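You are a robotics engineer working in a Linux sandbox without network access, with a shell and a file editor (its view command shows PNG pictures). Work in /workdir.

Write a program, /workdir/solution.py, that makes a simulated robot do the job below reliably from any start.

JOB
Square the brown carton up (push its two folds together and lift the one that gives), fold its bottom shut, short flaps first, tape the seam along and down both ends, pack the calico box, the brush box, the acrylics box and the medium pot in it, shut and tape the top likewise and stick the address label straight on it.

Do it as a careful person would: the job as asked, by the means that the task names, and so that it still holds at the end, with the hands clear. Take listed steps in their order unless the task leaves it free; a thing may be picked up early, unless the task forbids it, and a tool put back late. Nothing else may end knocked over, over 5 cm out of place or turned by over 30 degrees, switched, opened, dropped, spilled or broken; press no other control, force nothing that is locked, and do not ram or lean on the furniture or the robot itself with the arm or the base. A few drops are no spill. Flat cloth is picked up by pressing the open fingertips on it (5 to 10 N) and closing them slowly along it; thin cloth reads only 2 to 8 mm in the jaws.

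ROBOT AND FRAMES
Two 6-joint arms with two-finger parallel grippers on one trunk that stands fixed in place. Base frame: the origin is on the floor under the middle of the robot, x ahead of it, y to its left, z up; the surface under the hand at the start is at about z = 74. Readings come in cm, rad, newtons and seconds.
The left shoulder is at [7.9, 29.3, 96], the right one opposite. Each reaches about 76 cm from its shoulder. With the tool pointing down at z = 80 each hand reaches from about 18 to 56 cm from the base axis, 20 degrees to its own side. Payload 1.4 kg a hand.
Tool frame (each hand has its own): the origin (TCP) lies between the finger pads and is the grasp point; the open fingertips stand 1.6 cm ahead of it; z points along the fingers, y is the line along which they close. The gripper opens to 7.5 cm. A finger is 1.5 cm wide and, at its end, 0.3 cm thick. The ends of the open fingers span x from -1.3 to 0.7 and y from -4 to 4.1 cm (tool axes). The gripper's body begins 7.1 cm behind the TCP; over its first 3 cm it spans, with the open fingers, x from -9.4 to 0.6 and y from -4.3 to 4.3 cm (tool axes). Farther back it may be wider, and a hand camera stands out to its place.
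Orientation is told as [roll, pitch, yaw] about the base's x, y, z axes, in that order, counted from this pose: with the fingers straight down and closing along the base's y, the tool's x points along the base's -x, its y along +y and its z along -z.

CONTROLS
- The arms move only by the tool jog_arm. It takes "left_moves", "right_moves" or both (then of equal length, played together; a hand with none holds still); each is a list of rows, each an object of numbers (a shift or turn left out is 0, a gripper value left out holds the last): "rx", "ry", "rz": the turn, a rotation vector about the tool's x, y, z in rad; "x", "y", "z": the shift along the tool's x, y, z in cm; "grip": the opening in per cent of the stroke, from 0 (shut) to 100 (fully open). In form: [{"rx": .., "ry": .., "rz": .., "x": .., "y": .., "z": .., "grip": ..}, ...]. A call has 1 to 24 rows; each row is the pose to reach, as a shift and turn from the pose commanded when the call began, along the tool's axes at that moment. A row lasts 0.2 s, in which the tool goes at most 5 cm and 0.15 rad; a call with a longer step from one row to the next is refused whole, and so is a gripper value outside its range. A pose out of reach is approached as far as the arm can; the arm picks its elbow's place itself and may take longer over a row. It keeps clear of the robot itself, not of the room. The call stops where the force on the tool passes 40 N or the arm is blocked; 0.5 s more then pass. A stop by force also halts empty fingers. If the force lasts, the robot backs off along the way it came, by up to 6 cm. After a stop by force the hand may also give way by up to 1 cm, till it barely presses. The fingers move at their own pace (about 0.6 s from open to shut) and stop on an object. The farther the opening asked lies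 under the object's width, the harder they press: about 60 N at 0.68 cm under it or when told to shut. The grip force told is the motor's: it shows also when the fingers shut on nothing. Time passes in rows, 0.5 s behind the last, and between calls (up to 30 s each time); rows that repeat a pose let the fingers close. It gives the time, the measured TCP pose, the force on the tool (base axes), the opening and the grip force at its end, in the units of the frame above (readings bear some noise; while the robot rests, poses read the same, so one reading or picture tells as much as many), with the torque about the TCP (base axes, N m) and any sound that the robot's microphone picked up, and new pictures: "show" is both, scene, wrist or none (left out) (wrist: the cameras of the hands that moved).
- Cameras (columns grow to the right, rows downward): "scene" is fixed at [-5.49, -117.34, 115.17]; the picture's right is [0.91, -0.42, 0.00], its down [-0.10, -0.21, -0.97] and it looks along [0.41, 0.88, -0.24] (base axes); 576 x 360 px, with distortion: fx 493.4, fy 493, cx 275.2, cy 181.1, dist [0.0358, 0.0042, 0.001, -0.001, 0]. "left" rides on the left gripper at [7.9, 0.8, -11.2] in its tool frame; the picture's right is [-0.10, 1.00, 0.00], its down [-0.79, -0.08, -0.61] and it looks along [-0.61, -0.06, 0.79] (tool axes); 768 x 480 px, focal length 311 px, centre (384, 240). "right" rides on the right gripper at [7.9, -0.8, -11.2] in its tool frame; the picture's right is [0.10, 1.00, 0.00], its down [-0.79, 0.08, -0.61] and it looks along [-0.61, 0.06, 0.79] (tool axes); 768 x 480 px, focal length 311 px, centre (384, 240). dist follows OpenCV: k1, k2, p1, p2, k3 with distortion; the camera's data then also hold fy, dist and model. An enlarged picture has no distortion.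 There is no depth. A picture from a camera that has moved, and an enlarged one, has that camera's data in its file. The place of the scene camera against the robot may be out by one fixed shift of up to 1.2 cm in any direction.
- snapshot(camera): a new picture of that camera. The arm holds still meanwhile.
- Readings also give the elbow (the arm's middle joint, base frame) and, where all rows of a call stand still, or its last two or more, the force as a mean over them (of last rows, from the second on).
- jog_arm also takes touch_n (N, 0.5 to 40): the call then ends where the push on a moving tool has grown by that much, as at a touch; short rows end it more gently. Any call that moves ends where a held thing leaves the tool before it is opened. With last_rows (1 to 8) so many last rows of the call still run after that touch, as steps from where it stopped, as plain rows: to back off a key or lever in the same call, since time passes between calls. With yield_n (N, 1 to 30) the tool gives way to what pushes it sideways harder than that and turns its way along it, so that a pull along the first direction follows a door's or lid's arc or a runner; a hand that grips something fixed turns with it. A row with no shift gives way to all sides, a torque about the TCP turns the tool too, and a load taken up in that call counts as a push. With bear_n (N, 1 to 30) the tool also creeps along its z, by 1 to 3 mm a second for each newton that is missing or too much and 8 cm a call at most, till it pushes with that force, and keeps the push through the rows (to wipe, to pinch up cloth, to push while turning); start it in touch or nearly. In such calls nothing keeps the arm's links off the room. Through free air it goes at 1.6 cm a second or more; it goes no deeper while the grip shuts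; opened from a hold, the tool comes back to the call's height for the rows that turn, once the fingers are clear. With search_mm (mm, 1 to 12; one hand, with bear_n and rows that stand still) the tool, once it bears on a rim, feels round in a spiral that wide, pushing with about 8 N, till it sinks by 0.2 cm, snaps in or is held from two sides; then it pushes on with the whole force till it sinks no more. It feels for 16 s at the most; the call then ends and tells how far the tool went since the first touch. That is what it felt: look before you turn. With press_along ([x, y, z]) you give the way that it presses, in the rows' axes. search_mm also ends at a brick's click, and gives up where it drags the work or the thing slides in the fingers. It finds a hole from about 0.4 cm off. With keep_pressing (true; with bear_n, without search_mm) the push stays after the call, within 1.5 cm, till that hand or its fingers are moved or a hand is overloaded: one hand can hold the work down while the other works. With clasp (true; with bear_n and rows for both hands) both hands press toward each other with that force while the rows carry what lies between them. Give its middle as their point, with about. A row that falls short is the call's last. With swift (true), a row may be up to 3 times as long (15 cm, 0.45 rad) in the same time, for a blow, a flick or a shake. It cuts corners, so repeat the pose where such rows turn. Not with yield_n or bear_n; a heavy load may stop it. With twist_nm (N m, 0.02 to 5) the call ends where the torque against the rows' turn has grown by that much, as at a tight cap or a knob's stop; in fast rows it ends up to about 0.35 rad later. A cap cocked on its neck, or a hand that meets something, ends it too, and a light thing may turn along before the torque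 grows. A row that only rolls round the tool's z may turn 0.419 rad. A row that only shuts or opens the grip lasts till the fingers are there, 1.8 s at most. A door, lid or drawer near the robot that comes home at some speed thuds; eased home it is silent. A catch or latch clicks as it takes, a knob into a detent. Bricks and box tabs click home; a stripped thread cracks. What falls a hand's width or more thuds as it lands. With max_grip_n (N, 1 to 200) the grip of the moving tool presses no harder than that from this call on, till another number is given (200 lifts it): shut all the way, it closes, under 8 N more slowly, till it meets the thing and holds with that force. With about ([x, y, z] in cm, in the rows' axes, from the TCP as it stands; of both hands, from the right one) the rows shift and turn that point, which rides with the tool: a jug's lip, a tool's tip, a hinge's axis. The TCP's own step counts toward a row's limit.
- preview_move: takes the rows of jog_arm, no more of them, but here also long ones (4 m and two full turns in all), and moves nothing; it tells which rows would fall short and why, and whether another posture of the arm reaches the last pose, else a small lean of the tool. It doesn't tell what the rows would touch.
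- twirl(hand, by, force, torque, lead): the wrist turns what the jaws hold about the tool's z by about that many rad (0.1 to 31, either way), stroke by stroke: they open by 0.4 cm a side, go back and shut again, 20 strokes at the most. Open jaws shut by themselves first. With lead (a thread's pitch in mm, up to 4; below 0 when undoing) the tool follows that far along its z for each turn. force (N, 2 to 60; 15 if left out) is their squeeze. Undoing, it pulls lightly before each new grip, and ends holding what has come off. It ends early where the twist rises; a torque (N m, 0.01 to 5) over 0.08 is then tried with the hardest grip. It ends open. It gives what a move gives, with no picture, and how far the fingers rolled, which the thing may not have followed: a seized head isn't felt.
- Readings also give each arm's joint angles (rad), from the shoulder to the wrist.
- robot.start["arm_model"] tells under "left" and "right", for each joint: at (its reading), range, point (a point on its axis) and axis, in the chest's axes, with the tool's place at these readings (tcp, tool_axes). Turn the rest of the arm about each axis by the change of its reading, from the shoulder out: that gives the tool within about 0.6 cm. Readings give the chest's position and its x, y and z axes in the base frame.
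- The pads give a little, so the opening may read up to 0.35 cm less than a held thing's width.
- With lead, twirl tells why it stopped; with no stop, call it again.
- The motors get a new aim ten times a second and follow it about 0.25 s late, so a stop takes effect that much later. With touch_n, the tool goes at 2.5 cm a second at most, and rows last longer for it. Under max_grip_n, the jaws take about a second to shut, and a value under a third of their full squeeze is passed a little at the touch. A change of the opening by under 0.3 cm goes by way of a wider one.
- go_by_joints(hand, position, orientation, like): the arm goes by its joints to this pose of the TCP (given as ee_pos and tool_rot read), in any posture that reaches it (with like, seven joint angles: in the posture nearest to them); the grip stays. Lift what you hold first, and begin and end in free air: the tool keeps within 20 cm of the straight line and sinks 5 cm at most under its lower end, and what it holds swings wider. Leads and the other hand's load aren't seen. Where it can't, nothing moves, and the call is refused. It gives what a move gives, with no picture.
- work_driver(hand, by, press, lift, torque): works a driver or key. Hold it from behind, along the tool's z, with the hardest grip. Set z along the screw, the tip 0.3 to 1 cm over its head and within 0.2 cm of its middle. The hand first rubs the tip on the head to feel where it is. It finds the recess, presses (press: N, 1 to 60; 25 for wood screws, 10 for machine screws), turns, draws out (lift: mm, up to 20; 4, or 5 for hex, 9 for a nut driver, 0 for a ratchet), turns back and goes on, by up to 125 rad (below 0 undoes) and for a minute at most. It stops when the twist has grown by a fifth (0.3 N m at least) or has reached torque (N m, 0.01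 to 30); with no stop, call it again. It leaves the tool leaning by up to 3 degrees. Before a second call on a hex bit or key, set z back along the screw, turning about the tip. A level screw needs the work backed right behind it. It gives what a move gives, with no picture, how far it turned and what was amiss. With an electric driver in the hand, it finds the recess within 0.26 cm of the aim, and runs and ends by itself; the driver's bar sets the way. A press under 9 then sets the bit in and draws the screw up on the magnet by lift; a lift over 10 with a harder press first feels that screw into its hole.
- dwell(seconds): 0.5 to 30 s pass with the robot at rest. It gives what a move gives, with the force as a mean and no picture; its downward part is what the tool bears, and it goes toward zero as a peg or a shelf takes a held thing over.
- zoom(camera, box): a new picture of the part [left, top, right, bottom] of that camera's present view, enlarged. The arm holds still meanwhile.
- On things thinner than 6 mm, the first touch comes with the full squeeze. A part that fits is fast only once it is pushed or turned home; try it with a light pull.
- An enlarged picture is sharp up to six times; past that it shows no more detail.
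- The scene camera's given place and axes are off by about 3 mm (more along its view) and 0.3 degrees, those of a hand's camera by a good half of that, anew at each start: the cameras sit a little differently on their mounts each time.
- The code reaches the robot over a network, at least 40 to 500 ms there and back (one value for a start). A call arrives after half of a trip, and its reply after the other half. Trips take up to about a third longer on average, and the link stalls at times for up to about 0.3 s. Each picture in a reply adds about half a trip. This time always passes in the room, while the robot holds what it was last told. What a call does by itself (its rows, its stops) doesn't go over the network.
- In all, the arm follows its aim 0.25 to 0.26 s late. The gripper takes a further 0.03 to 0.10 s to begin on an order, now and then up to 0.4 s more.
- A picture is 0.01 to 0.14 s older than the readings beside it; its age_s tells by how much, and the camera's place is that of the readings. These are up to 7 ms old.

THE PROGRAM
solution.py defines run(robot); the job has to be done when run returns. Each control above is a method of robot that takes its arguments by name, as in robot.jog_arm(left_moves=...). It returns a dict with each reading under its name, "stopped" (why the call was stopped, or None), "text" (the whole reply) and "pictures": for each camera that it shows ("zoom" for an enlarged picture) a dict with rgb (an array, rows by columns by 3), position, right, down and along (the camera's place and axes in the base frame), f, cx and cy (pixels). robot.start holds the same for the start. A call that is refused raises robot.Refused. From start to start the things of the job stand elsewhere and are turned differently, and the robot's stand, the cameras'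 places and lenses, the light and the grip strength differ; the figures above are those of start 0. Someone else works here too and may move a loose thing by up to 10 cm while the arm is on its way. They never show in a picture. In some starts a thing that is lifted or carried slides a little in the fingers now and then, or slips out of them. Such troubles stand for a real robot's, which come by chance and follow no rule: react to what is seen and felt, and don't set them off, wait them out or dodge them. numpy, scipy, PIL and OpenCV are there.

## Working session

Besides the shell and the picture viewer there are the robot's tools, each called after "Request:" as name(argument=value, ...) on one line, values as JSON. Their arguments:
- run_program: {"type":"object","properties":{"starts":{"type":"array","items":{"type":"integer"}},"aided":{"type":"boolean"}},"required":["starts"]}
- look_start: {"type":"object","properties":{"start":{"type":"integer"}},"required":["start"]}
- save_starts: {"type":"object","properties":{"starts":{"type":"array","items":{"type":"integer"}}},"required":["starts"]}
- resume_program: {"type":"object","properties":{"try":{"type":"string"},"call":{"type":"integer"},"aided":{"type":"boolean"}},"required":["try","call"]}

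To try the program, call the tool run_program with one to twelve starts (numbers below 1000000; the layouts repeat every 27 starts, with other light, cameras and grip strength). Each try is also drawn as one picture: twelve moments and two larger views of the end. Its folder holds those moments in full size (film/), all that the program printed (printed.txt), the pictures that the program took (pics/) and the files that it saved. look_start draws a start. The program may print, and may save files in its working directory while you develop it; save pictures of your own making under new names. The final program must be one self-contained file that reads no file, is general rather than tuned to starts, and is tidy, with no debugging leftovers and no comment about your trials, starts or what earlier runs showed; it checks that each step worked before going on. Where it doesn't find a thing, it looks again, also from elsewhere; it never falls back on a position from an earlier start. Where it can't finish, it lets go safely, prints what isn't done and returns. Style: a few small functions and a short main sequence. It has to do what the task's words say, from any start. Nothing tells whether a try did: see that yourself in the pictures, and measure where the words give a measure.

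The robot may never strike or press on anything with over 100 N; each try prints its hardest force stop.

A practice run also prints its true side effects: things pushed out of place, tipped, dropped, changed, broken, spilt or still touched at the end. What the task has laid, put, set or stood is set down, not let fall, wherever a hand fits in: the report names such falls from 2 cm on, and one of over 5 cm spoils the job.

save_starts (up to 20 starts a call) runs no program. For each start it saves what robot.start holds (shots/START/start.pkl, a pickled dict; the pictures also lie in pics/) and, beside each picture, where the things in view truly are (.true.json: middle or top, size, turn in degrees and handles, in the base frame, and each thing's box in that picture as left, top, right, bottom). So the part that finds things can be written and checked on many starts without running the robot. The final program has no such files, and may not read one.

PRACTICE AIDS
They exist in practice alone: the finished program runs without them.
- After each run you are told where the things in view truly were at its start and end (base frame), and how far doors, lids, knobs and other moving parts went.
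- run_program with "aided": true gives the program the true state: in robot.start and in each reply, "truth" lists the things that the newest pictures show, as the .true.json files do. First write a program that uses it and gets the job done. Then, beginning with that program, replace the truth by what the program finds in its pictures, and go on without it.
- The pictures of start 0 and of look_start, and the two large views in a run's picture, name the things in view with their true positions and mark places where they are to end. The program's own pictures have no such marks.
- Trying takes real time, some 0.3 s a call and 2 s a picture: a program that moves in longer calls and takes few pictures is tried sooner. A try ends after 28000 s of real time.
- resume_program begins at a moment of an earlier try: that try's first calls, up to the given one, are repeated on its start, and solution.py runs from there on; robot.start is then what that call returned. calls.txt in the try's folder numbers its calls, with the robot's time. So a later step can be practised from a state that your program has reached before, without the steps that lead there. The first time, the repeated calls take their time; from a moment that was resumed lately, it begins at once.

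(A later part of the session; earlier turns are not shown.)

```bash
cd /workdir && cat src/d_see.py src/e_things.py src/f_bench.py
```

```text
# ---------------------------------------------------------------- finding shapes in pictures

TINTS = {'table': (-0.19, 0.18, 0.8), 'card': (0.15, -0.27, 0.7), 'tape': (0.36, -0.55, 0.6),
         'cream': (-0.04, -0.07, 1.15), 'red': (0.75, -0.1, 0.55), 'blue': (-0.52, 0.48, 0.4),
         'green': (-0.55, -0.3, 0.4), 'white': (-0.1, 0.12, 1.35), 'black': (-0.07, 0.09, 0.15),
         'grey': (0.01, -0.01, 0.15)}   # log red and blue over green, and log brightness, against the gripper


def tint(rgb):
    return np.log(rgb + 4.0) @ np.array([[1, 0, 1 / 3], [-1, -1, 1 / 3], [0, 1, 1 / 3]])


def likeness(view, rgb, names):
    """How likely it is that pixels of a view have one of the named colours."""
    weights = np.array([1, 1, 0.25]) / 0.07
    known = np.array(list(TINTS.values())) * weights
    odds = (tint(rgb) - tint(view.grey)) * weights @ known.T - (known ** 2).sum(1) / 2
    odds = np.exp(odds - odds.max(-1, keepdims=True))
    return odds @ np.isin(list(TINTS), names) / odds.sum(-1)


def chart(views, names, frame, size, scale):
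    """For each cell of a plane: in how many views it has a named colour, and in how many it is seen."""
    votes, seen = np.zeros((2, int(size[1] * scale), int(size[0] * scale)), np.float32)
    for view in views:
        flat, valid = view.flatten(frame, size, scale)
        votes[valid > 0] += likeness(view, flat[valid > 0], names)
        seen += valid > 0
    return votes, seen


def prism(outline, low, high):
    return np.array([[x, y, z] for z in (low, high) for x, y in outline], float)


def block(xs, ys, zs):
    return prism([(xs[0], ys[0]), (xs[1], ys[0]), (xs[1], ys[1]), (xs[0], ys[1])], *zs)


def drum(x, y, radius, zs):
    return prism([(x, y) + radius * toward(a, 0)[:2] for a in range(0, 360, 20)], *zs)


def spot(views, names, slices, middle, reach, bearings):
    """The x, y and bearing at which slices (level, parts that the last view casts on it) best match a colour."""
    scale, last = 2, views[-1]
    shadows = [[[last.cast(apply(on_table(*middle[:2], bearing), part), TABLE + z) - middle[:2] for part in parts]
                for z, parts in slices] for bearing in bearings]
    half = int(max(np.abs(part).max() for shadow in shadows for parts in shadow for part in parts)) + 3
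    corner, size = np.subtract(middle[:2], reach + half), [2 * (reach + half)] * 2
    charts = [chart(views, names, shift(*corner, TABLE + z), size, scale) for z, _ in slices]
    charts = [(votes - 0.4 * seen) / (seen + 0.5) for votes, seen in charts]
    found = []
    for bearing, shadow in zip(bearings, shadows):
        score = 0
        for evidence, parts in zip(charts, shadow):
            inside = np.zeros([2 * half * scale + 1] * 2, np.float32)
            for part in parts:
                paint(inside, (part + half) * scale, 1)
            rim = cv2.dilate(inside, cv2.getStructuringElement(cv2.MORPH_ELLIPSE, (7, 7))) - inside
            score = score + cv2.matchTemplate(evidence, inside / inside.sum() - rim / rim.sum(), cv2.TM_CCORR)
        _, best, _, cell = cv2.minMaxLoc(score)
        found.append((best, *corner + half + np.array(cell) / scale, bearing))
    return max(found)[1:]


def first_hit(solids, eye, rays):
    """How far along each ray it meets the first of some prisms."""
    nearest = np.full(len(rays), np.inf)
    for solid in solids:
        low, high = np.split(solid, 2)
        up = high[:1] - low[:1]
        normals = unit(np.r_[np.cross(np.roll(low, -1, 0) - low, up), up, -up])
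        slopes = rays @ normals.T + 1e-12
        meets = (((np.r_[low, high[:1], low[:1]] - eye) * normals).sum(1) - 0.02) / slopes
        enter, leave = np.where(slopes < 0, meets, 0).max(1), np.where(slopes > 0, meets, np.inf).min(1)
        nearest = np.where(enter < leave, np.minimum(nearest, enter), nearest)
    return nearest


def edge_marks(solids, spacing):
    """Marks along the edges of prisms, as weights of their corners, and the like for the edges' directions."""
    corners, marks, along, first = np.concatenate(solids), [], [], 0
    pick = np.eye(len(corners))
    for n in (len(solid) // 2 for solid in solids):
        for i in range(n):
            for a, b in first + np.array([(i, (i + 1) % n), (n + i, n + (i + 1) % n), (i, n + i)][:2 + (n == 4)]):
                count = round(np.linalg.norm(corners[a] - corners[b]) / spacing)
                marks += [pick[a] + (pick[b] - pick[a]) * (k + 0.5) / count for k in range(count)]
                along += [pick[b] - pick[a]] * count
        first += 2 * n
    return np.array(marks), np.array(along)


def edges_near(view, names, solids, points, along, span):
    """Which edge marks a view sees, their normals, which lie on the outline, and edge strength across them."""
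    eye, pixels = view.T[:3, 3], view.project(points)
    normals = unit(view.project(points + 0.01 * along) - pixels + 1e-9)[:, ::-1] * [1, -1]
    ahead, behind = (np.isfinite(first_hit(solids, eye, view.rays(pixels + s * normals))) for s in (1.5, -1.5))
    normals[ahead] *= -1
    grid = (pixels[:, None] + normals[:, None] * np.arange(-span - 3, span + 4)[:, None]).astype(np.float32)
    rgb = cv2.remap(view.rgb, grid, None, cv2.INTER_LINEAR).astype(float)
    free = cv2.remap(view.free, grid, None, cv2.INTER_NEAREST) > 0
    seen = (first_hit(solids, eye, points - eye) > 1) & free[:, span] & free[:, span + 6]
    like, outline = likeness(view, rgb, names), ahead != behind
    step = np.linalg.norm(rgb[:, 4:-2] - rgb[:, 2:-4], axis=2) * free[:, 6:] * free[:, :-6]
    peak = cv2.dilate(step, np.ones((1, 5)))
    sides = like[:, :-6] * np.where(outline[:, None], 1 - 0.8 * like[:, 6:], 0.5 * like[:, 6:])
    return seen, normals, outline, sides * (step / (peak + 1e-6)) ** 4 * np.tanh((peak / 20) ** 2)


def fit(views, names, shape, guess, spread, blur=1.0):
    """The parameters at which a shape's edges lie on those in the views, and the share of its outline that does."""
    values = np.array(guess, float)
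    marks, along = edge_marks(shape(values), 0.5 if len(shape(values)) < 3 else 1.0)
    for width in np.geomspace(blur, 0.2, 9):
        solids = shape(values)
        corners = np.concatenate(solids)
        points = marks @ corners
        nudged = np.array([marks @ np.concatenate(shape(values + 0.01 * e)) for e in np.diag(spread)])
        normal, pull, support = np.eye(len(values)), (guess - values) / spread, []
        for view in views:
            scale = view.K[0, 0] / np.maximum(apply(inv(view.T), points)[:, 2:], 8)
            span = int(min(2.2 * width * np.median(scale), 40)) + 3
            seen, normals, outline, strength = edges_near(view, names, solids, points, along @ corners, span)
            offsets = np.arange(-span, span + 1) / scale
            odds = strength * np.exp(-offsets ** 2 / (2 * (width ** 2 + scale ** -2))) * seen[:, None]
            trust = odds.sum(1) / (odds.sum(1) + 0.4)
            miss = (odds * offsets).sum(1) / (odds.sum(1) + 1e-9)
            J = ((view.project(nudged) - view.project(points)) * normals).sum(2).T / scale / 0.01
            normal += J.T * trust @ J / (1.5 * width) ** 2
            pull += J.T * trust @ miss / (1.5 * width) ** 2
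            support += list(trust[seen & outline] > 0.4)
        values += 1.3 * np.linalg.solve(normal, pull) * spread
    return values, sum(support) / (len(support) + 8)


# ---------------------------------------------------------------- the things of the job

class Thing:
    """A rigid thing on the table: the prisms that show its colours, and its x, y and bearing."""
    weight, grip_force, lost = 1.0, 30, False

    def __init__(self, name, colours, solids, symmetry=180, values=(45, -15, 0)):
        self.name, self.colours, self.solids, self.symmetry = name, colours, solids, symmetry
        self.size = np.r_[np.ptp(solids[0], axis=0)[:2], solids[0][:, 2].max()]
        self.values = np.array(values, float)

    @property
    def pose(self):
        return on_table(*self.values[:3])

    def shape(self, values):
        return [apply(on_table(*values), solid) for solid in self.solids]

    def bulk(self):
        return self.solids

    def foot(self):
        return np.concatenate([lattice(*np.linspace(s.min(0), s.max(0), 7).T[:2], [0]) for s in self.bulk()])

    def distance(self, points):
        local = apply(inv(self.pose), points)
        return min(np.maximum(s.min(0) - 9 * UP - local, local - s.max(0)).max(-1).min() for s in self.bulk())

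    def grasp(self, bearing=0, along=0, lean=0, side=0):
        """The tool's pose in the thing's frame."""
        tips = turn('z', bearing) @ shift(along, 0, max(self.size[2] - 2.7, 0.6))
        return tips @ turn('x', side) @ turn('y', lean) @ DOWN @ shift(*-TIP)

    def styles(self):
        """The ways to grasp it, each with how awkward it is."""
        slack = min(self.size[0] / 2 - 2.2, 5)
        options = itertools.product(range(0, 360, max(self.symmetry, 20)), {slack * k / 2 for k in range(-2, 3)},
                                    range(-30, 31, 10), (0, -12, 12))
        return {style: np.abs(style) @ [0, 0.4, 0.07, 0.2] for style in options}

    def find(self, views, reach):
        """Search so far round its last place; tells whether it is there."""
        levels = {z for solid in self.solids for z in solid[:, 2]}
        slices = [(z, [solid[solid[:, 2] == z] for solid in self.solids if z in solid[:, 2]]) for z in levels]
        bearings = self.values[2] + wrap(np.arange(0, self.symmetry, 6), self.symmetry)
        guesses = self.values, np.array(spot(views, self.colours, slices, self.values, reach, bearings))
        return self.accept([fit(views[-4:], self.colours, self.shape, guess, np.array([1, 1, 6]), 0.6)
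                            for guess in guesses])

    def accept(self, fits):
        values, support = max(fits, key=lambda found: found[1])
        if support > 0.6:
            self.values = values
        return support > 0.6


class Gun(Thing):
    ROLLER = np.array([14.15, -5.05, 2.75])
    weight, grip_force = 4.0, 200

    def __init__(self):
        super().__init__('tape gun', ['red'], [block((-15.35, -3.4), (-2.8, -0.6), (1.1, 4.7)),
                                              drum(3.7, 1.0, 3.6, (5.2, 5.4))], 360, (55, -45, 0))

    def bulk(self):
        return [self.solids[0], drum(3.7, 1.0, 5.3, (0, 5.8)), block((6, 15.4), (-6.3, -1), (0, 5.4))]

    def grasp(self, bearing=0, along=0, lean=0, side=0):
        return shift(along - 5.5, -1.7, 2.8) @ turn('y', -lean) @ turn('z', bearing) @ DOWN

    def styles(self):
        return {(0, along, lean): abs(lean - 30) / 15 - along for along in (-0.5, -2, -4) for lean in range(20, 51, 5)}

    @staticmethod
    def swivelled(place, by):
        """Its place after a turn about its heavy end."""
        return np.r_[apply(on_table(*place) @ shift(4) @ turn('z', by), [-4, 0, 0])[:2], place[2] + by]


class Label(Thing):
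    def __init__(self):
        super().__init__('address label', ['white'], [block((-4.5, 4.5), (-3, 3), (7.42, 7.52))])

    def bulk(self):
        return self.solids + [block((-2.1, 9.7), (-6, 6), (0, 7.5))]


FAR, LEFT, NEAR, RIGHT = range(4)
FLAT, BOTTOM_UP, ON_ITS_SIDE, UPRIGHT = range(4)


class Carton(Thing):
    """The carton: x, y and bearing of its middle, then its form: the angles of its walls and four flaps, its stance.

    Its x runs along its length, away from the left arm. The four flaps are those that face up or face the robot."""

    def __init__(self):
        self.name, self.colours = 'carton', ['card', 'tape']
        self.values = np.r_[45.0, -20.0, -90.0, 2.0, np.zeros(4), FLAT]

    @property
    def flaps(self):
        return self.values[4:8]

    @property
    def stance(self):
        return round(self.values[8])

    @property
    def mouth(self):
        """The frame between the long flaps' upper hinges."""
        return self.body(self.values) @ shift(z=4.8)

    def body(self, values):
        """The frame in the middle of the walls, with its z toward the four flaps."""
        stance = round(values[8])
        height = {BOTTOM_UP: 12.4, UPRIGHT: 5.15}.get(stance, 0.35 + 7.5 * np.sin(np.radians(values[3])))
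        return on_table(*values[:3]) @ shift(z=height) @ turn('x', 0 if stance % 2 else 90)

    def axle(self, offset):
        """A level frame along its length, so far off the middle of its walls."""
        return pose(self.body(self.values)[:3, 3], self.pose[:3, :3]) @ shift(*offset)

    def turned(self):
        """Its form after a quarter turn."""
        walls = 180 - self.values[3] if self.stance == BOTTOM_UP else self.values[3]
        return walls, 0, 0, 0, 0, self.stance + 1

    def forms(self):
        """The forms that it may have after a mishap."""
        if self.stance == FLAT:
            return [(walls, 0, 0, 0, 0, FLAT) for walls in (2, 25, 50, 75, 105)]
        flaps = (0, 0, 0, 0), (45, 0, 45, 0), (85, 0, 85, 30), (87, 45, 87, 45), (90, 90, 90, 90)
        return [(self.values[3], *angles, self.stance) for angles in flaps if self.stance % 2]

    def shape(self, values):
        across, solids, others = 7.5 * toward(values[3], 0), [], 90 * (round(values[8]) > BOTTOM_UP)
        for side, middle in enumerate(([11, 0, 0], across, [-11, 0, 0], -across)):
            half, rim, bearing = (11, 4.8, 90 * side) if side % 2 else (7.5, 4.45, values[3] + 90 * side - 90)
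            wall = self.body(values) @ shift(*middle) @ turn('z', bearing)
            solids.append(apply(wall, block((0, 0.35), (-half, half), (-rim, rim))))
            for end, angle in ((0, values[4 + side]), (180, others)):
                hinge = wall @ turn('x', end) @ shift(z=rim) @ turn('y', -angle)
                solids.append(apply(hinge, block((0, 0.35), (0.3 - half, half - 0.3), (0, 7.5))))
        return solids

    def bulk(self):
        length, width = np.abs(7.5 * toward(self.values[3], 0)[:2]) + (11.35, 0.35)
        if self.stance % 2 == 0:
            return [block((-length, length), (-12.3, 12.3), (0, 2 * width))]
        top = self.mouth[2, 3] - TABLE + max(7.5 * np.cos(np.radians(self.flaps)).max(), 0.35)
        return [block((-length, length), (-width, width), (0, top))]

    def find(self, views, reach, forms=()):
        """Search round its last place, in its last form and in others."""
        doubt = (3, 8) if self.stance % 2 else (8, 0.1)
        spread = np.r_[1.5, 1.5, 6, np.repeat(doubt, (1, 4)), 0.1]
        bearings, fits = self.values[2] + np.arange(-3, 3.1, 0.4) * min(reach, 15), []
        for form in (self.values[3:], *forms):
            parts = np.array(self.shape(np.r_[0, 0, 0, form])) - TABLE * UP
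            place = spot(views if form[0] < 12 else views[-1:], self.colours, [(parts[..., 2].mean(), parts)],
                         self.values, reach, bearings)
            for blur in (1.8, 0.9):
                fits.append(fit(views[-4:], self.colours, self.shape, np.r_[place, form], spread, blur))
                place = fits[-1][0][:3]
        return self.accept(fits)


def goods():
    return [Thing('calico box', ['cream', 'white'], [block((-8.5, 8.5), (-2, 2), (3.5, 3.6))]),
            Thing('brush box', ['red'], [block((-8.25, 8.25), (-1.5, 1.5), (0, 2))]),
            Thing('acrylics box', ['blue'], [block((-5, 5), (-2.6, 2.6), (0, 3.4))]),
            Thing('medium pot', ['green'], [drum(0, 0, 2.2, (0, 3.8))], 6)]


# ---------------------------------------------------------------- the bench: looking, finding room and carrying

class Bench:
    """The things on the table, and where there is room between them."""
    CORNER = np.array([0, -90, TABLE])

    def __init__(self, rig):
        views = survey(rig)
        self.rig, self.carton, self.gun, self.label, self.goods = rig, Carton(), Gun(), Label(), goods()
        self.things = [self.carton, self.gun, self.label] + self.goods
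        for thing in [thing for thing in self.things if not thing.find(views, 50)]:
            self.locate(thing)
        self.gun_place = self.gun.values.copy()
        votes, seen = chart(views, ['table'], shift(*self.CORNER), (100, 150), 1)
        self.bare = np.uint8(votes > 0.3 * seen + 0.2)
        for thing in self.things:
            paint(self.bare, (apply(thing.pose, thing.foot()) - self.CORNER)[:, :2], 1)
        self.bare = cv2.erode(cv2.dilate(cv2.medianBlur(self.bare, 3), np.ones((13, 13))), np.ones((15, 15)))

    def travel(self, left=None, right=None, jaws=(None, None)):
        """Take the hands over all things to poses or postures, and set their jaws on the way."""
        top = max(solid[:, 2].max() for thing in self.things for solid in thing.bulk())
        grips = {hand: np.repeat([arm.width, width], 2)
                 for (hand, arm), width in zip(self.rig.arms.items(), jaws) if width is not None}
        self.rig.swing(left, right, over=top + 2.5, grips=grips, hold=3)

    def visit(self, arm, end, width=7.5):
        """Take one hand somewhere, and the other out of its way."""
        ends = {other.hand: PARK[other.hand] for other in self.rig.free_arms()}
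        self.travel(**{**ends, arm.hand: end}, jaws=[width if hand == arm.hand else None for hand in HANDS])

    def look_at(self, arm, *vantage):
        self.visit(arm, arm.vantage(*vantage))
        self.view = self.rig.look(arm.hand)
        return self.view

    def locate(self, thing, *forms, looks=1):
        """Look at a thing; where it is not seen, look again from elsewhere."""
        target = thing.pose[:3, 3] + UP * thing.bulk()[0][:, 2].max() * 0.7
        arms, views = sorted(self.rig.free_arms(), key=lambda arm: np.linalg.norm(arm.base - target)), []
        for k, (arm, reach) in enumerate(((arms[0], 12), (arms[-1], 20), (arms[0], 50))):
            back = k + 2 * (self.rig.right not in arms)
            views.append(self.look_at(arm, target, (36, 42, 46, 48, 46)[back], (60, 50, 40, 45, 30)[back]))
            if len(views) >= looks and thing.find(views, reach, *forms):
                return thing.pose
        raise Unfinished(f'the {thing.name} is not to be found')

    def clearance(self, points, ignored):
        return min(thing.distance(points) for thing in self.others(ignored))

    def others(self, thing):
        return [other for other in self.things if other is not thing]

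    def places(self, thing, wish, turns, others, margin=1.5, reach=30):
        """Places on the bare table that keep clear of others, the nearest to the wished one first."""
        steps = np.arange(-reach, reach + 1, 1.5)
        changes, foot = lattice(steps, steps, turns), thing.foot()
        for values in wish + changes[np.argsort(np.linalg.norm(changes * [1, 1, 0.15], axis=1))]:
            points = apply(on_table(*values), foot)
            columns, rows = np.clip((points - self.CORNER)[:, :2].round(), 0, [99, 149]).astype(int).T
            if self.bare[rows, columns].all() and all(other.distance(points) > margin for other in others):
                yield values

    def holds(self, thing, T, arms, styles):
        """The arms and styles of grasp that can take a thing at a pose, best first, each with its cost."""
        options = []
        for arm, (style, cost) in itertools.product(arms, styles.items()):
            tool = T @ thing.grasp(*style)
            if reaches(arm, tool):
                hand = np.r_[arm.outline(tool, thing.size[1] + 1.6), apply(tool, hull(7.5) - 9 * UP)]
                room = min(self.clearance(hand, thing), self.carton.distance(hand) - 0.8)
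                options.append((cost + 8 * max(1 - room, 0) + 0.2 * abs(arm.ik(tool)[0][5]), arm, style))
        return sorted(options, key=lambda option: option[0])

    def plan(self, thing, places):
        """An arm and a grasp that take a thing to one of the first places, or None."""
        options = self.holds(thing, thing.pose, self.rig.free_arms(), thing.styles())
        options = [(arm, thing.grasp(*style)) for cost, arm, style in options if cost < options[0][0] + 4][:60]
        for place in itertools.islice(places, 400):
            for arm, grasp in options:
                T = on_table(*place) @ grasp
                if reaches(arm, T) and self.clearance(arm.outline(T, thing.size[1] + 2), thing) > 1.2:
                    return arm, grasp, place
        return None


def reaches(arm, T):
    farther = shift(*toward(heading(T[:3, 3] - arm.base), 0) + 4 * UP)
    return arm.ik(T)[1] > 0.05 and arm.ik(farther @ T)[1] > -0.03


def take(bench, thing, arm, grasp):
    """Grip a thing after a last look at it."""
    rig, hand, expected = bench.rig, arm.hand, thing.pose
    bench.visit(arm, expected @ grasp @ shift(z=-9))
    require(thing.find([rig.look(hand)], 4) and np.all(np.less(gap(expected, thing.pose), (2, 12))),
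            f'the {thing.name} is no longer where it was')
    rig.move(**{hand: thing.pose @ grasp @ shift(z=-4)}, grips={hand: thing.size[1] + 1.6}, hold=2)
    rig.settle(hand, tries=2)
    rig.move(**{hand: thing.pose @ grasp}, speed=7)
    rig.grip(thing.grip_force, **{hand: 0})
    arm.hold(thing, shift(z=arm.pose[2, 3] - TABLE - grasp[2, 3]) @ grasp)
    arm.check_load()


def lift_off(arm, height):
    """The way that eases a hand's push and raises it."""
    return [(shift(z=z) @ arm.fk(arm.goal), FREE) for z in (0, height)]


def let_go(rig, arm, slack):
    width = arm.load.size[1] + slack
    arm.hold(None)
    rig.move(**{arm.hand: (arm.fk(arm.goal), FREE)}, grips={arm.hand: [0, 0, width, width]}, hold=4)
    rig.move(**{arm.hand: lift_off(arm, 5)}, hold=0)


def put_down(bench, arm, place):
    """Carry the held thing to a place on the table, as low as the other things allow."""
    rig, thing, T = bench.rig, arm.load, on_table(*place) @ arm.grasp
    for lift in (3, 5.5, 10, 20):
        if all(bench.clearance(apply(arm.fk(q), arm.extent()), thing) > 1.6 for q in arm.route(T, lift)[4:-4]):
            break
    rig.swing(**{arm.hand: shift(z=3) @ T}, over=lift)
    rig.move(**{arm.hand: [shift(z=0.8) @ T, shift(z=0.2) @ T, (T, -(0.5 + 0.7 * thing.weight) * UP)]}, speed=8)
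    require(place is thing.values or arm.pose[2, 3] < T[2, 3] + 0.9, f'the {thing.name} does not come down')
    let_go(rig, arm, 2)
    thing.values = np.array(place)


def carry(bench, thing, places):
    """Carry a thing to the first of some places that a hand can serve; tells whether there was one."""
    if plan := bench.plan(thing, places):
        arm, grasp, place = plan
        take(bench, thing, arm, grasp)
        put_down(bench, arm, place)
        bench.locate(thing)
    return bool(plan)


def set_aside(bench, thing, kept):
    """Move a thing out of some spaces, toward the left arm."""
    bench.locate(thing)
    wish = np.r_[thing.values[:2] + 8 * unit(bench.rig.left.base[:2] - thing.values[:2]), thing.values[2]]
    require(carry(bench, thing, bench.places(thing, wish, range(-90, 91, 15), kept + bench.others(thing), 2)),
            f'the {thing.name} cannot be moved out of the way')


def free_hands(bench):
    """Draw the empty hands back, put down what is held where it came from, and park the arms."""
    rig = bench.rig
    for arm in rig.arms.values():
        arm.relax()
    with contextlib.suppress(Unfinished):
        rig.move(**{arm.hand: [arm.pose] * 4 + [shift(z=1) @ arm.pose @ shift(z=-3)] for arm in rig.free_arms()},
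                 grips={arm.hand: arm.width + 1.2 for arm in rig.free_arms()}, speed=6)
    for arm in rig.arms.values():
        with contextlib.suppress(Unfinished):
            if arm.load:
                put_down(bench, arm, arm.load.values)
    with contextlib.suppress(Unfinished):
        bench.travel(**PARK)
```

```bash
cd /workdir && cat src/z_dev.py; cat go mk lg show; cat exp/common.py; ls runs | tail -12; ls exp | tail -30
```

```text
# ================================================================ DEV HARNESS
import pickle, os, traceback, time
np.set_printoptions(precision=1, suppress=True, linewidth=220)
_out = None
def print(*a):
    global _out
    if _out is None: _out = open('out.txt', 'a')
    _out.write(' '.join(str(x) for x in a) + '\n'); _out.flush()
class Rec:
    def __init__(s, robot, n=0):
        s.__dict__.update(r=robot, n=n, start=robot.start, Refused=robot.Refused, truth={}, t=robot.start.get('time', 0), log=[], fresh=set())
        s.note(robot.start)
    def note(s, r):
        s.fresh = set()
        for t in r.get('truth', []):
            k = t['name'].replace('brown carton ', ''); s.truth[k] = t; s.fresh.add(k)
        s.t = r.get('time', s.t)
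    def __getattr__(s, k):
        if k.startswith('__'): raise AttributeError(k)
        def call(**kw):
            s.n += 1
            r = getattr(s.r, k)(**kw); s.note(r)
            s.log.append((s.n, k, {a: b for a, b in r.items() if a not in ('pictures', 'text')}))
            extra = [l for l in r.get('text', '').split('\n') if not l.startswith(('time', 'left_', 'right_', 'chest', 'left joints', 'right joints', 'stops so')) and 'it has an f' not in l and l]
            extra = [re.sub('; the commanded.*|, approached as far as the arm can| .the readings are.*|the arm w(as|ould) ', '', l) for l in extra if not l.startswith('stopped in') or 'left the tool' not in l]
            if extra and k != 'snapshot': print(f'   [{s.n}] !!', ' / '.join(extra)[:200])
            return r
        return call
G = {}
def _v(a, k=1): return ','.join(f'{x:.{k}f}' for x in a).replace('-0.0', '0').replace('0.', '.') if np.abs(a).max() < 10 else ','.join(f'{x:.{k}f}' for x in a)
def state():
    R = G['rec']; T = R.truth; b = G['S'].get('bench'); o = ''
    f = lambda k: f"{T[k]['now']:.0f}" if k in R.fresh else '?'
    if not T or not b: return o
    tv = true_values(b.carton)
    if tv is not None: o += f"C{_v(apply(inv(b.carton.pose), [*tv[:2], 0])[:2])} y{wrap(tv[2] - b.carton.values[2]):.0f} "
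    if 'brown carton' in R.fresh: o += f"t{T['brown carton']['tilt']} "
    o += 'W' + f('left wall' if 'left wall' in R.fresh else 'right wall')
    e = {1: 'bottom', 3: 'top'}.get(b.carton.stance)
    if e: o += ' F ' + ' '.join(f(f'{k} {e} flap') for k in (('right', 'back', 'left', 'front') if e != 'top' else ('right', 'front', 'left', 'back')))
    return o
def say(tag, *hands):
    R = G['rec']; rig = G['rig']; o = f'[{R.n}] {tag}'
    for h in hands:
        a = rig.arms[{'l': 'left', 'r': 'right'}.get(h, h)]; g = a.fk(a.goal)
        b = G['S'].get('bench'); C = b.carton.pose[:3, :3] if b else np.eye(3)
        o += f" {h[0]} d{_v((apply(a.pose, a.tip) - apply(g, a.tip)) @ C)} F{_v(a.felt() @ C, 0)}"
    st = state(); a, _, b = st.partition('W'); print(o, '|', a.replace(' t90 ', '').replace(' t0 ', ''), 'W' + b if b != G.get('lastW') else ''); G['lastW'] = b
def shot(tag, at=None, r=22, cams=()):
    R = G['rec']
    if at is not None:
        v = G['scene']; u = v.project(at); s = r * v.K[0, 0] / np.linalg.norm(np.array(at) - v.T[:3, 3]); s = min(s, 287)
        x, y = np.clip(u[0], s, 576 - s), np.clip(u[1], s / 1.6, 360 - s / 1.6)
        p = R.zoom(camera='scene', box=[float(b) for b in (x - s, y - s / 1.6, x + s, y + s / 1.6)])['pictures']['zoom']
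        keep(tag + '_s', View(p))
    for c in cams: keep(tag + '_' + c[0], G['rig'].look({'l': 'left', 'r': 'right', 's': 'scene'}.get(c, c)))
def keep(tag, view):
    R = G['rec']; os.makedirs('v', exist_ok=True)
    cv2.imwrite(f'v/{R.n:03d}_{tag}.jpg', view.rgb[:, :, ::-1], [1, 95])
    d = dict(view.__dict__); d['arm'] = None; d['hand'] = view.arm.hand if view.arm else None; d['truth'] = {k: R.truth[k] for k in R.fresh}
    d['poses'] = {h: a.pose for h, a in G['rig'].arms.items()}; d['joints'] = {h: a.joints for h, a in G['rig'].arms.items()}; d['widths'] = {h: a.width for h, a in G['rig'].arms.items()}
    d['rgb'] = cv2.imencode('.png', view.rgb)[1]; d['free'] = cv2.imencode('.png', view.free)[1]
    d = {k: v for k, v in d.items() if not k.startswith('_')}
    pickle.dump(d, open(f'v/{R.n:03d}_{tag}.pkl', 'wb'))
class _P(pickle.Pickler):
    def persistent_id(s, o):
        if o is G['rig']: return 'rig'
        if isinstance(o, type) and globals().get(o.__name__) is o and o.__module__ == Thing.__module__: return o.__name__
class _U(pickle.Unpickler):
    def persistent_load(s, k): return G.get('rig') if k == 'rig' else globals()[k]
def checkpoint(name):
    import io
    R = G['rec']; rig = G['rig']; b = io.BytesIO(); _P(b).dump(G['S'])
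    if any(a.load for a in rig.arms.values()): return
    pickle.dump(dict(n=R.n, arms={h: a.__dict__ for h, a in rig.arms.items()}, S=b.getvalue(), truth=R.truth, start=G['start'], name=name), open(f'ck_{name}.pkl', 'wb'))
    print(f'== checkpoint {name} at call {R.n}, {R.t:.0f} s, real {time.time()-G["t0"]:.0f}')
def true_values(th):
    R = G['rec']; T = R.truth; k = {'stuck label': 'address label', 'tape gun': 'red tape gun', 'carton': 'brown carton'}.get(th.name, th.name)
    if th.name != 'carton':
        if k not in R.fresh: return None
        return np.r_[T[k]['centre'][:2], th.values[2] + wrap(T[k]['yaw'] + 90 * ('label' in k) - th.values[2], th.symmetry)]
    for a, b in (('left wall', 'right wall'),):
        if a in R.fresh and b in R.fresh:
            p, q = np.array(T[a]['centre']), np.array(T[b]['centre'])
            return np.r_[(p + q)[:2] / 2, heading(q - p), T[a]['now']]
def _hook(cls):
    f = cls.find
    def find(th, views, reach, *a):
        k = dict(flaps=getattr(th, 'stance', 0) % 2)
        if G.get('dry') and len(views) < 8: return True
        t = time.process_time(); ok = f(th, views, reach, *a); tv = true_values(th)
        if len(views) < 8: views[-1].info = th.name, th.values.copy(), getattr(th, 'stance', ''), ok; keep('f' + th.name[:3], views[-1])
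        if len(views) < 8 or not ok: print(f"[{G['rec'].n}] find {th.name[:6]} {'' if ok else 'FAILED'} s{G['support']:.2f} {_v(th.values[:4])} {_v(th.values[4:8], 0) if k.get('flaps') else ''}", '' if tv is None else f'err {_v(th.values[:len(tv)] - tv)}', state().split('W')[-1] if k.get('flaps') else '')
        return ok
    cls.find = find
_hook(Thing); _hook(Carton)
def _accept(th, fits, f=Thing.accept): G['support'] = max(s for v, s in fits); return f(th, fits)
Thing.accept = _accept
def _survey(rig, f=survey):
    V = f(rig)
    for i, v in enumerate(V): keep(f'sv{i:02d}', v)
    return V
survey = _survey
def _check(arm, f=Arm.check_load):
    if not G.get('dry'): f(arm)
Arm.check_load = _check
class Abort(Exception): pass
def note_mishap():
    import sys
    e = sys.exc_info()[1]; print(f"   at [{G['rec'].n}]", '>'.join(f.name for f in traceback.extract_tb(e.__traceback__)[1:] if f.name not in ('<lambda>', 'require', 'run_joints', 'play')))
    shot('mishap', [45, -15, 80], 40); G['mis'] = G.get('mis', 0) + 1
    if G['mis'] > G.get('patience', 2) or G.get('dry'): raise Abort()
def run(robot):
    import io, glob
    G['t0'] = time.time(); cv2.setNumThreads(1); ck = None
    if RESUME:
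        cks = [pickle.load(open(f, 'rb')) for f in glob.glob(RESUME)]
        ck = min(cks, key=lambda c: sum(np.abs(c['arms'][h]['motors'] - np.delete(robot.start[h + '_joint angles'], 2)).sum() for h in HANDS) + abs(c['start']['pictures']['scene']['f'] - robot.start.get('pictures', {}).get('scene', c['start']['pictures']['scene'])['f']))
    G['rec'] = R = Rec(robot, ck['n'] if ck else 0)
    G['start'] = R.start = ck['start'] if ck else robot.start
    G['rig'] = rig = Rig(R); G['scene'] = View(R.start['pictures']['scene']); G['S'] = {}
    if ck:
        for h, d in ck['arms'].items(): rig.arms[h].__dict__.update(d)
        R.truth = {**ck['truth'], **R.truth}; G['S'] = _U(io.BytesIO(ck['S'])).load(); G['from'] = ck['name']
    try:
        experiment(rig, G['S'])
    except Exception as e:
        print('EXC', repr(e), ' > '.join(f'{f.name}:{f.lineno}' for f in traceback.extract_tb(e.__traceback__)[1:]))
    print(f'end {R.n} calls {R.t:.0f} s real {time.time()-G["t0"]:.0f} cpu {time.process_time():.0f}')
    pickle.dump(R.log, open('log.pkl', 'wb'))
#!/bin/bash
# usage: ./go upto [checkpoint [nodry]]
cd /workdir; echo "def experiment(rig,S): steps(rig,S,'$1')" > exp/go.py; shift; ./mk exp/go.py "$@"
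#!/bin/bash
# usage: ./mk exp/file.py [checkpoint.pkl]
cd /workdir
{ echo "import os; os.environ['OPENBLAS_NUM_THREADS']='1'"; cat $(ls src/[a-y]_*.py) src/z_dev.py exp/common.py $1; if [ -n "$2" ]; then echo "RESUME='/workdir/$2'"; else echo "RESUME=None"; fi; } > solution.py
python3 -m py_compile solution.py; date +%T
[ -n "$2" ] && [ -z "$3" ] && python3 tools/dry.py
true
#!/bin/bash
# ./lg [from-checkpoint] : short log of the last run
./show 3 500 '*mishap*' | grep -v heard | sed -n "/^##/p;/checkpoint ${1:-cal}/,/^end/p" | grep -v '^\[[0-9]*\] -\?[0-9.]*,' | grep -v 'find \(tape\|calico\|brush\|acryl\|medium\|addres\).*  s0.[7-9]' | sed 's/== checkpoint/==/;s/find carton/fc/;s/, real.*//' | cut -c1-140
#!/bin/bash
# usage: ./show [cols] [width] [glob]  : montage of the last run's views + its log
cd /workdir; n=$(ls -d runs/* | tail -1 | cut -d_ -f1); date +%T
for d in ${n}_*; do echo "## $d"; cat $d/out.txt; done
python3 -c "import cv2,numpy;cv2.imwrite('tmp/a.png',numpy.zeros((20,20),'uint8'))"; f=$(ls ${n}_*/v/${3:-*}.jpg 2>/dev/null); [ -n "$f" ] && python3 tools/mont.py tmp/a.png ${1:-3} ${2:-512} $f
def TR(k): return G['rec'].truth[k]
def flat_frame():
    # origin: on the table under the front wall's middle; x away from the robot, y to the left
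    t=TR('front bottom flap'); c=np.array(TR('brown carton')['centre']); p=np.array(TR('back wall')['pivot'])
    y=unit((c-p)*[1,1,0]); return pose([c[0],c[1],74],np.c_[np.cross(y,[0,0,1]),y,[0,0,1]])
def tipF(arm,F,own=TIP): return apply(inv(F)@arm.pose,own).round(2).tolist()
def cam_at(arm,eye,target):
    best=None
    for a in range(0,360,20):
        z=unit(np.subtract(target,eye)); x=unit(np.cross(z,[np.cos(np.radians(a)),np.sin(np.radians(a)),0]))
        T=pose(eye,np.c_[x,np.cross(z,x),z])@turn('x',-24)@inv(arm.camera); q,room=arm.ik(T)
        low=apply(T,[[0,4,1.6],[0,-4,1.6],[-9.4,5,-7],[-9.4,-5,-7]])
        if low[:,2].min()<82: room-=5
        if best is None or room>best[0]: best=room,T
    print('room',best[0]); return best[1]
def zoomw(tag,arm,at,s=112):
    v=View(G['start']['pictures'][arm.hand],arm); u=v.project(at); u=np.clip(u,[s,s/1.6],[768-s,480-s/1.6])
    p=G['rec'].zoom(camera=arm.hand,box=[float(b) for b in (u[0]-s,u[1]-s/1.6,u[0]+s,u[1]+s/1.6)])['pictures']['zoom']; keep(tag,View(p,arm))
def spit(c,psi): return shift(*c)@turn('z',psi)@turn('y',90)   # z along the axis, x down
def truthK(end='bottom'):
    T=G['rec'].truth; R=G['rec']
    p={k:np.array(T[f'{k} {end} flap']['pivot']) for k in('left','right','front','back')}; stale=[k for k in p if f'{k} {end} flap' not in R.fresh]
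    if stale: print('stale',stale)
    c=(p['left']+p['right'])/2; h=wrap(heading(p['right']-p['left'])+45,180)-45; print('C',c,round(h)); return shift(*c[:2],74)@turn('z',h)
dirn=lambda h,p:(turn('z',h)@turn('y',p))[:3,0]
def onflap(a,r,o): s,c=np.sin(np.radians(a)),np.cos(np.radians(a)); return -r*s+o*c, r*c+o*s
ROLLER=np.array([14.15,-5.05,2.75])
def gunC(x,z,th,y=0): return shift(x,y,z)@turn('y',-th)@pose([0,0,0],np.array([[0,0,-1],[1,0,0],[0,-1,0]]).T)@shift(*-ROLLER)
def gun_truth(): t=TR('red tape gun'); return shift(*t['centre'][:2],74)@turn('z',t['yaw'])
def others():
    R=G['rec']
    for k in R.fresh:
        if 'tape' in k: print('   ',k,{a:b for a,b in R.truth[k].items() if a not in('name','box')})
def roller(C,held):
    R=G['rig'].right; T=inv(C)@R.pose@held; p=apply(T,ROLLER); x=T[:3,0]; z=T[:3,2]
    return f'roller {p} th {np.degrees(np.arctan2(x[0],-x[2])):.0f} axis yaw {np.degrees(np.arcsin(z[0])):.0f} tilt {np.degrees(np.arcsin(z[2])):.0f} felt {R.felt()@C[:3,:3]}'
def inhand(th,h='right'):
    R=G['rec']
    if th.name not in R.fresh: return '?'
    t=R.truth[th.name]; return _v(apply(inv(G['rig'].arms[h].pose),t['centre']))+f" tilt {t['tilt']}"
def rest_of_close(bench):
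    take_gun(bench); run_tape(bench); put_down(bench, bench.rig.right, bench.gun.values); require(taped(bench), 'tape')
def steps(rig,S,upto='end'):
    names=['cal','room','square','bottom','over','pack','top','label','back','end']; F=[None,*JOB.values(),put_gun_back,lambda b:b.travel(**PARK)]
    at=G.get('from')
    if at is None: S['bench']=Bench(rig); checkpoint('cal'); at='cal'
    b=S['bench']
    if at in('fold1','fold3'):
        i=names.index({'fold1':'bottom','fold3':'top'}[at]); todo=[rest_of_close]; F[i]=lambda b,f=F[i]:(todo.pop() if todo else f)(b)
    at={'stand1':'square','fold1':'square','stand3':'pack','fold3':'pack'}.get(at,at)
    for i in range(names.index(at)+1,names.index(upto)+1):
        if not persevere(b,F[i]): return print('GAVE UP',names[i])
        checkpoint(names[i])
080_start10
081_start10
082_start1
082_start10
083_start1
083_start10
084_start1
084_start10
085_start1
085_start10
086_start1
086_start10
e26.py
e27.py
e28.py
e29.py
e3.py
e30.py
e31.py
e32.py
e33.py
e34.py
e35.py
e36.py
e37.py
e38.py
e39.py
e4.py
e40.py
e41.py
e42.py
e5.py
e6.py
e7.py
e8.py
e9.py
fr.py
go.py
lib0.py
m1.py
m2.py
t.py
```

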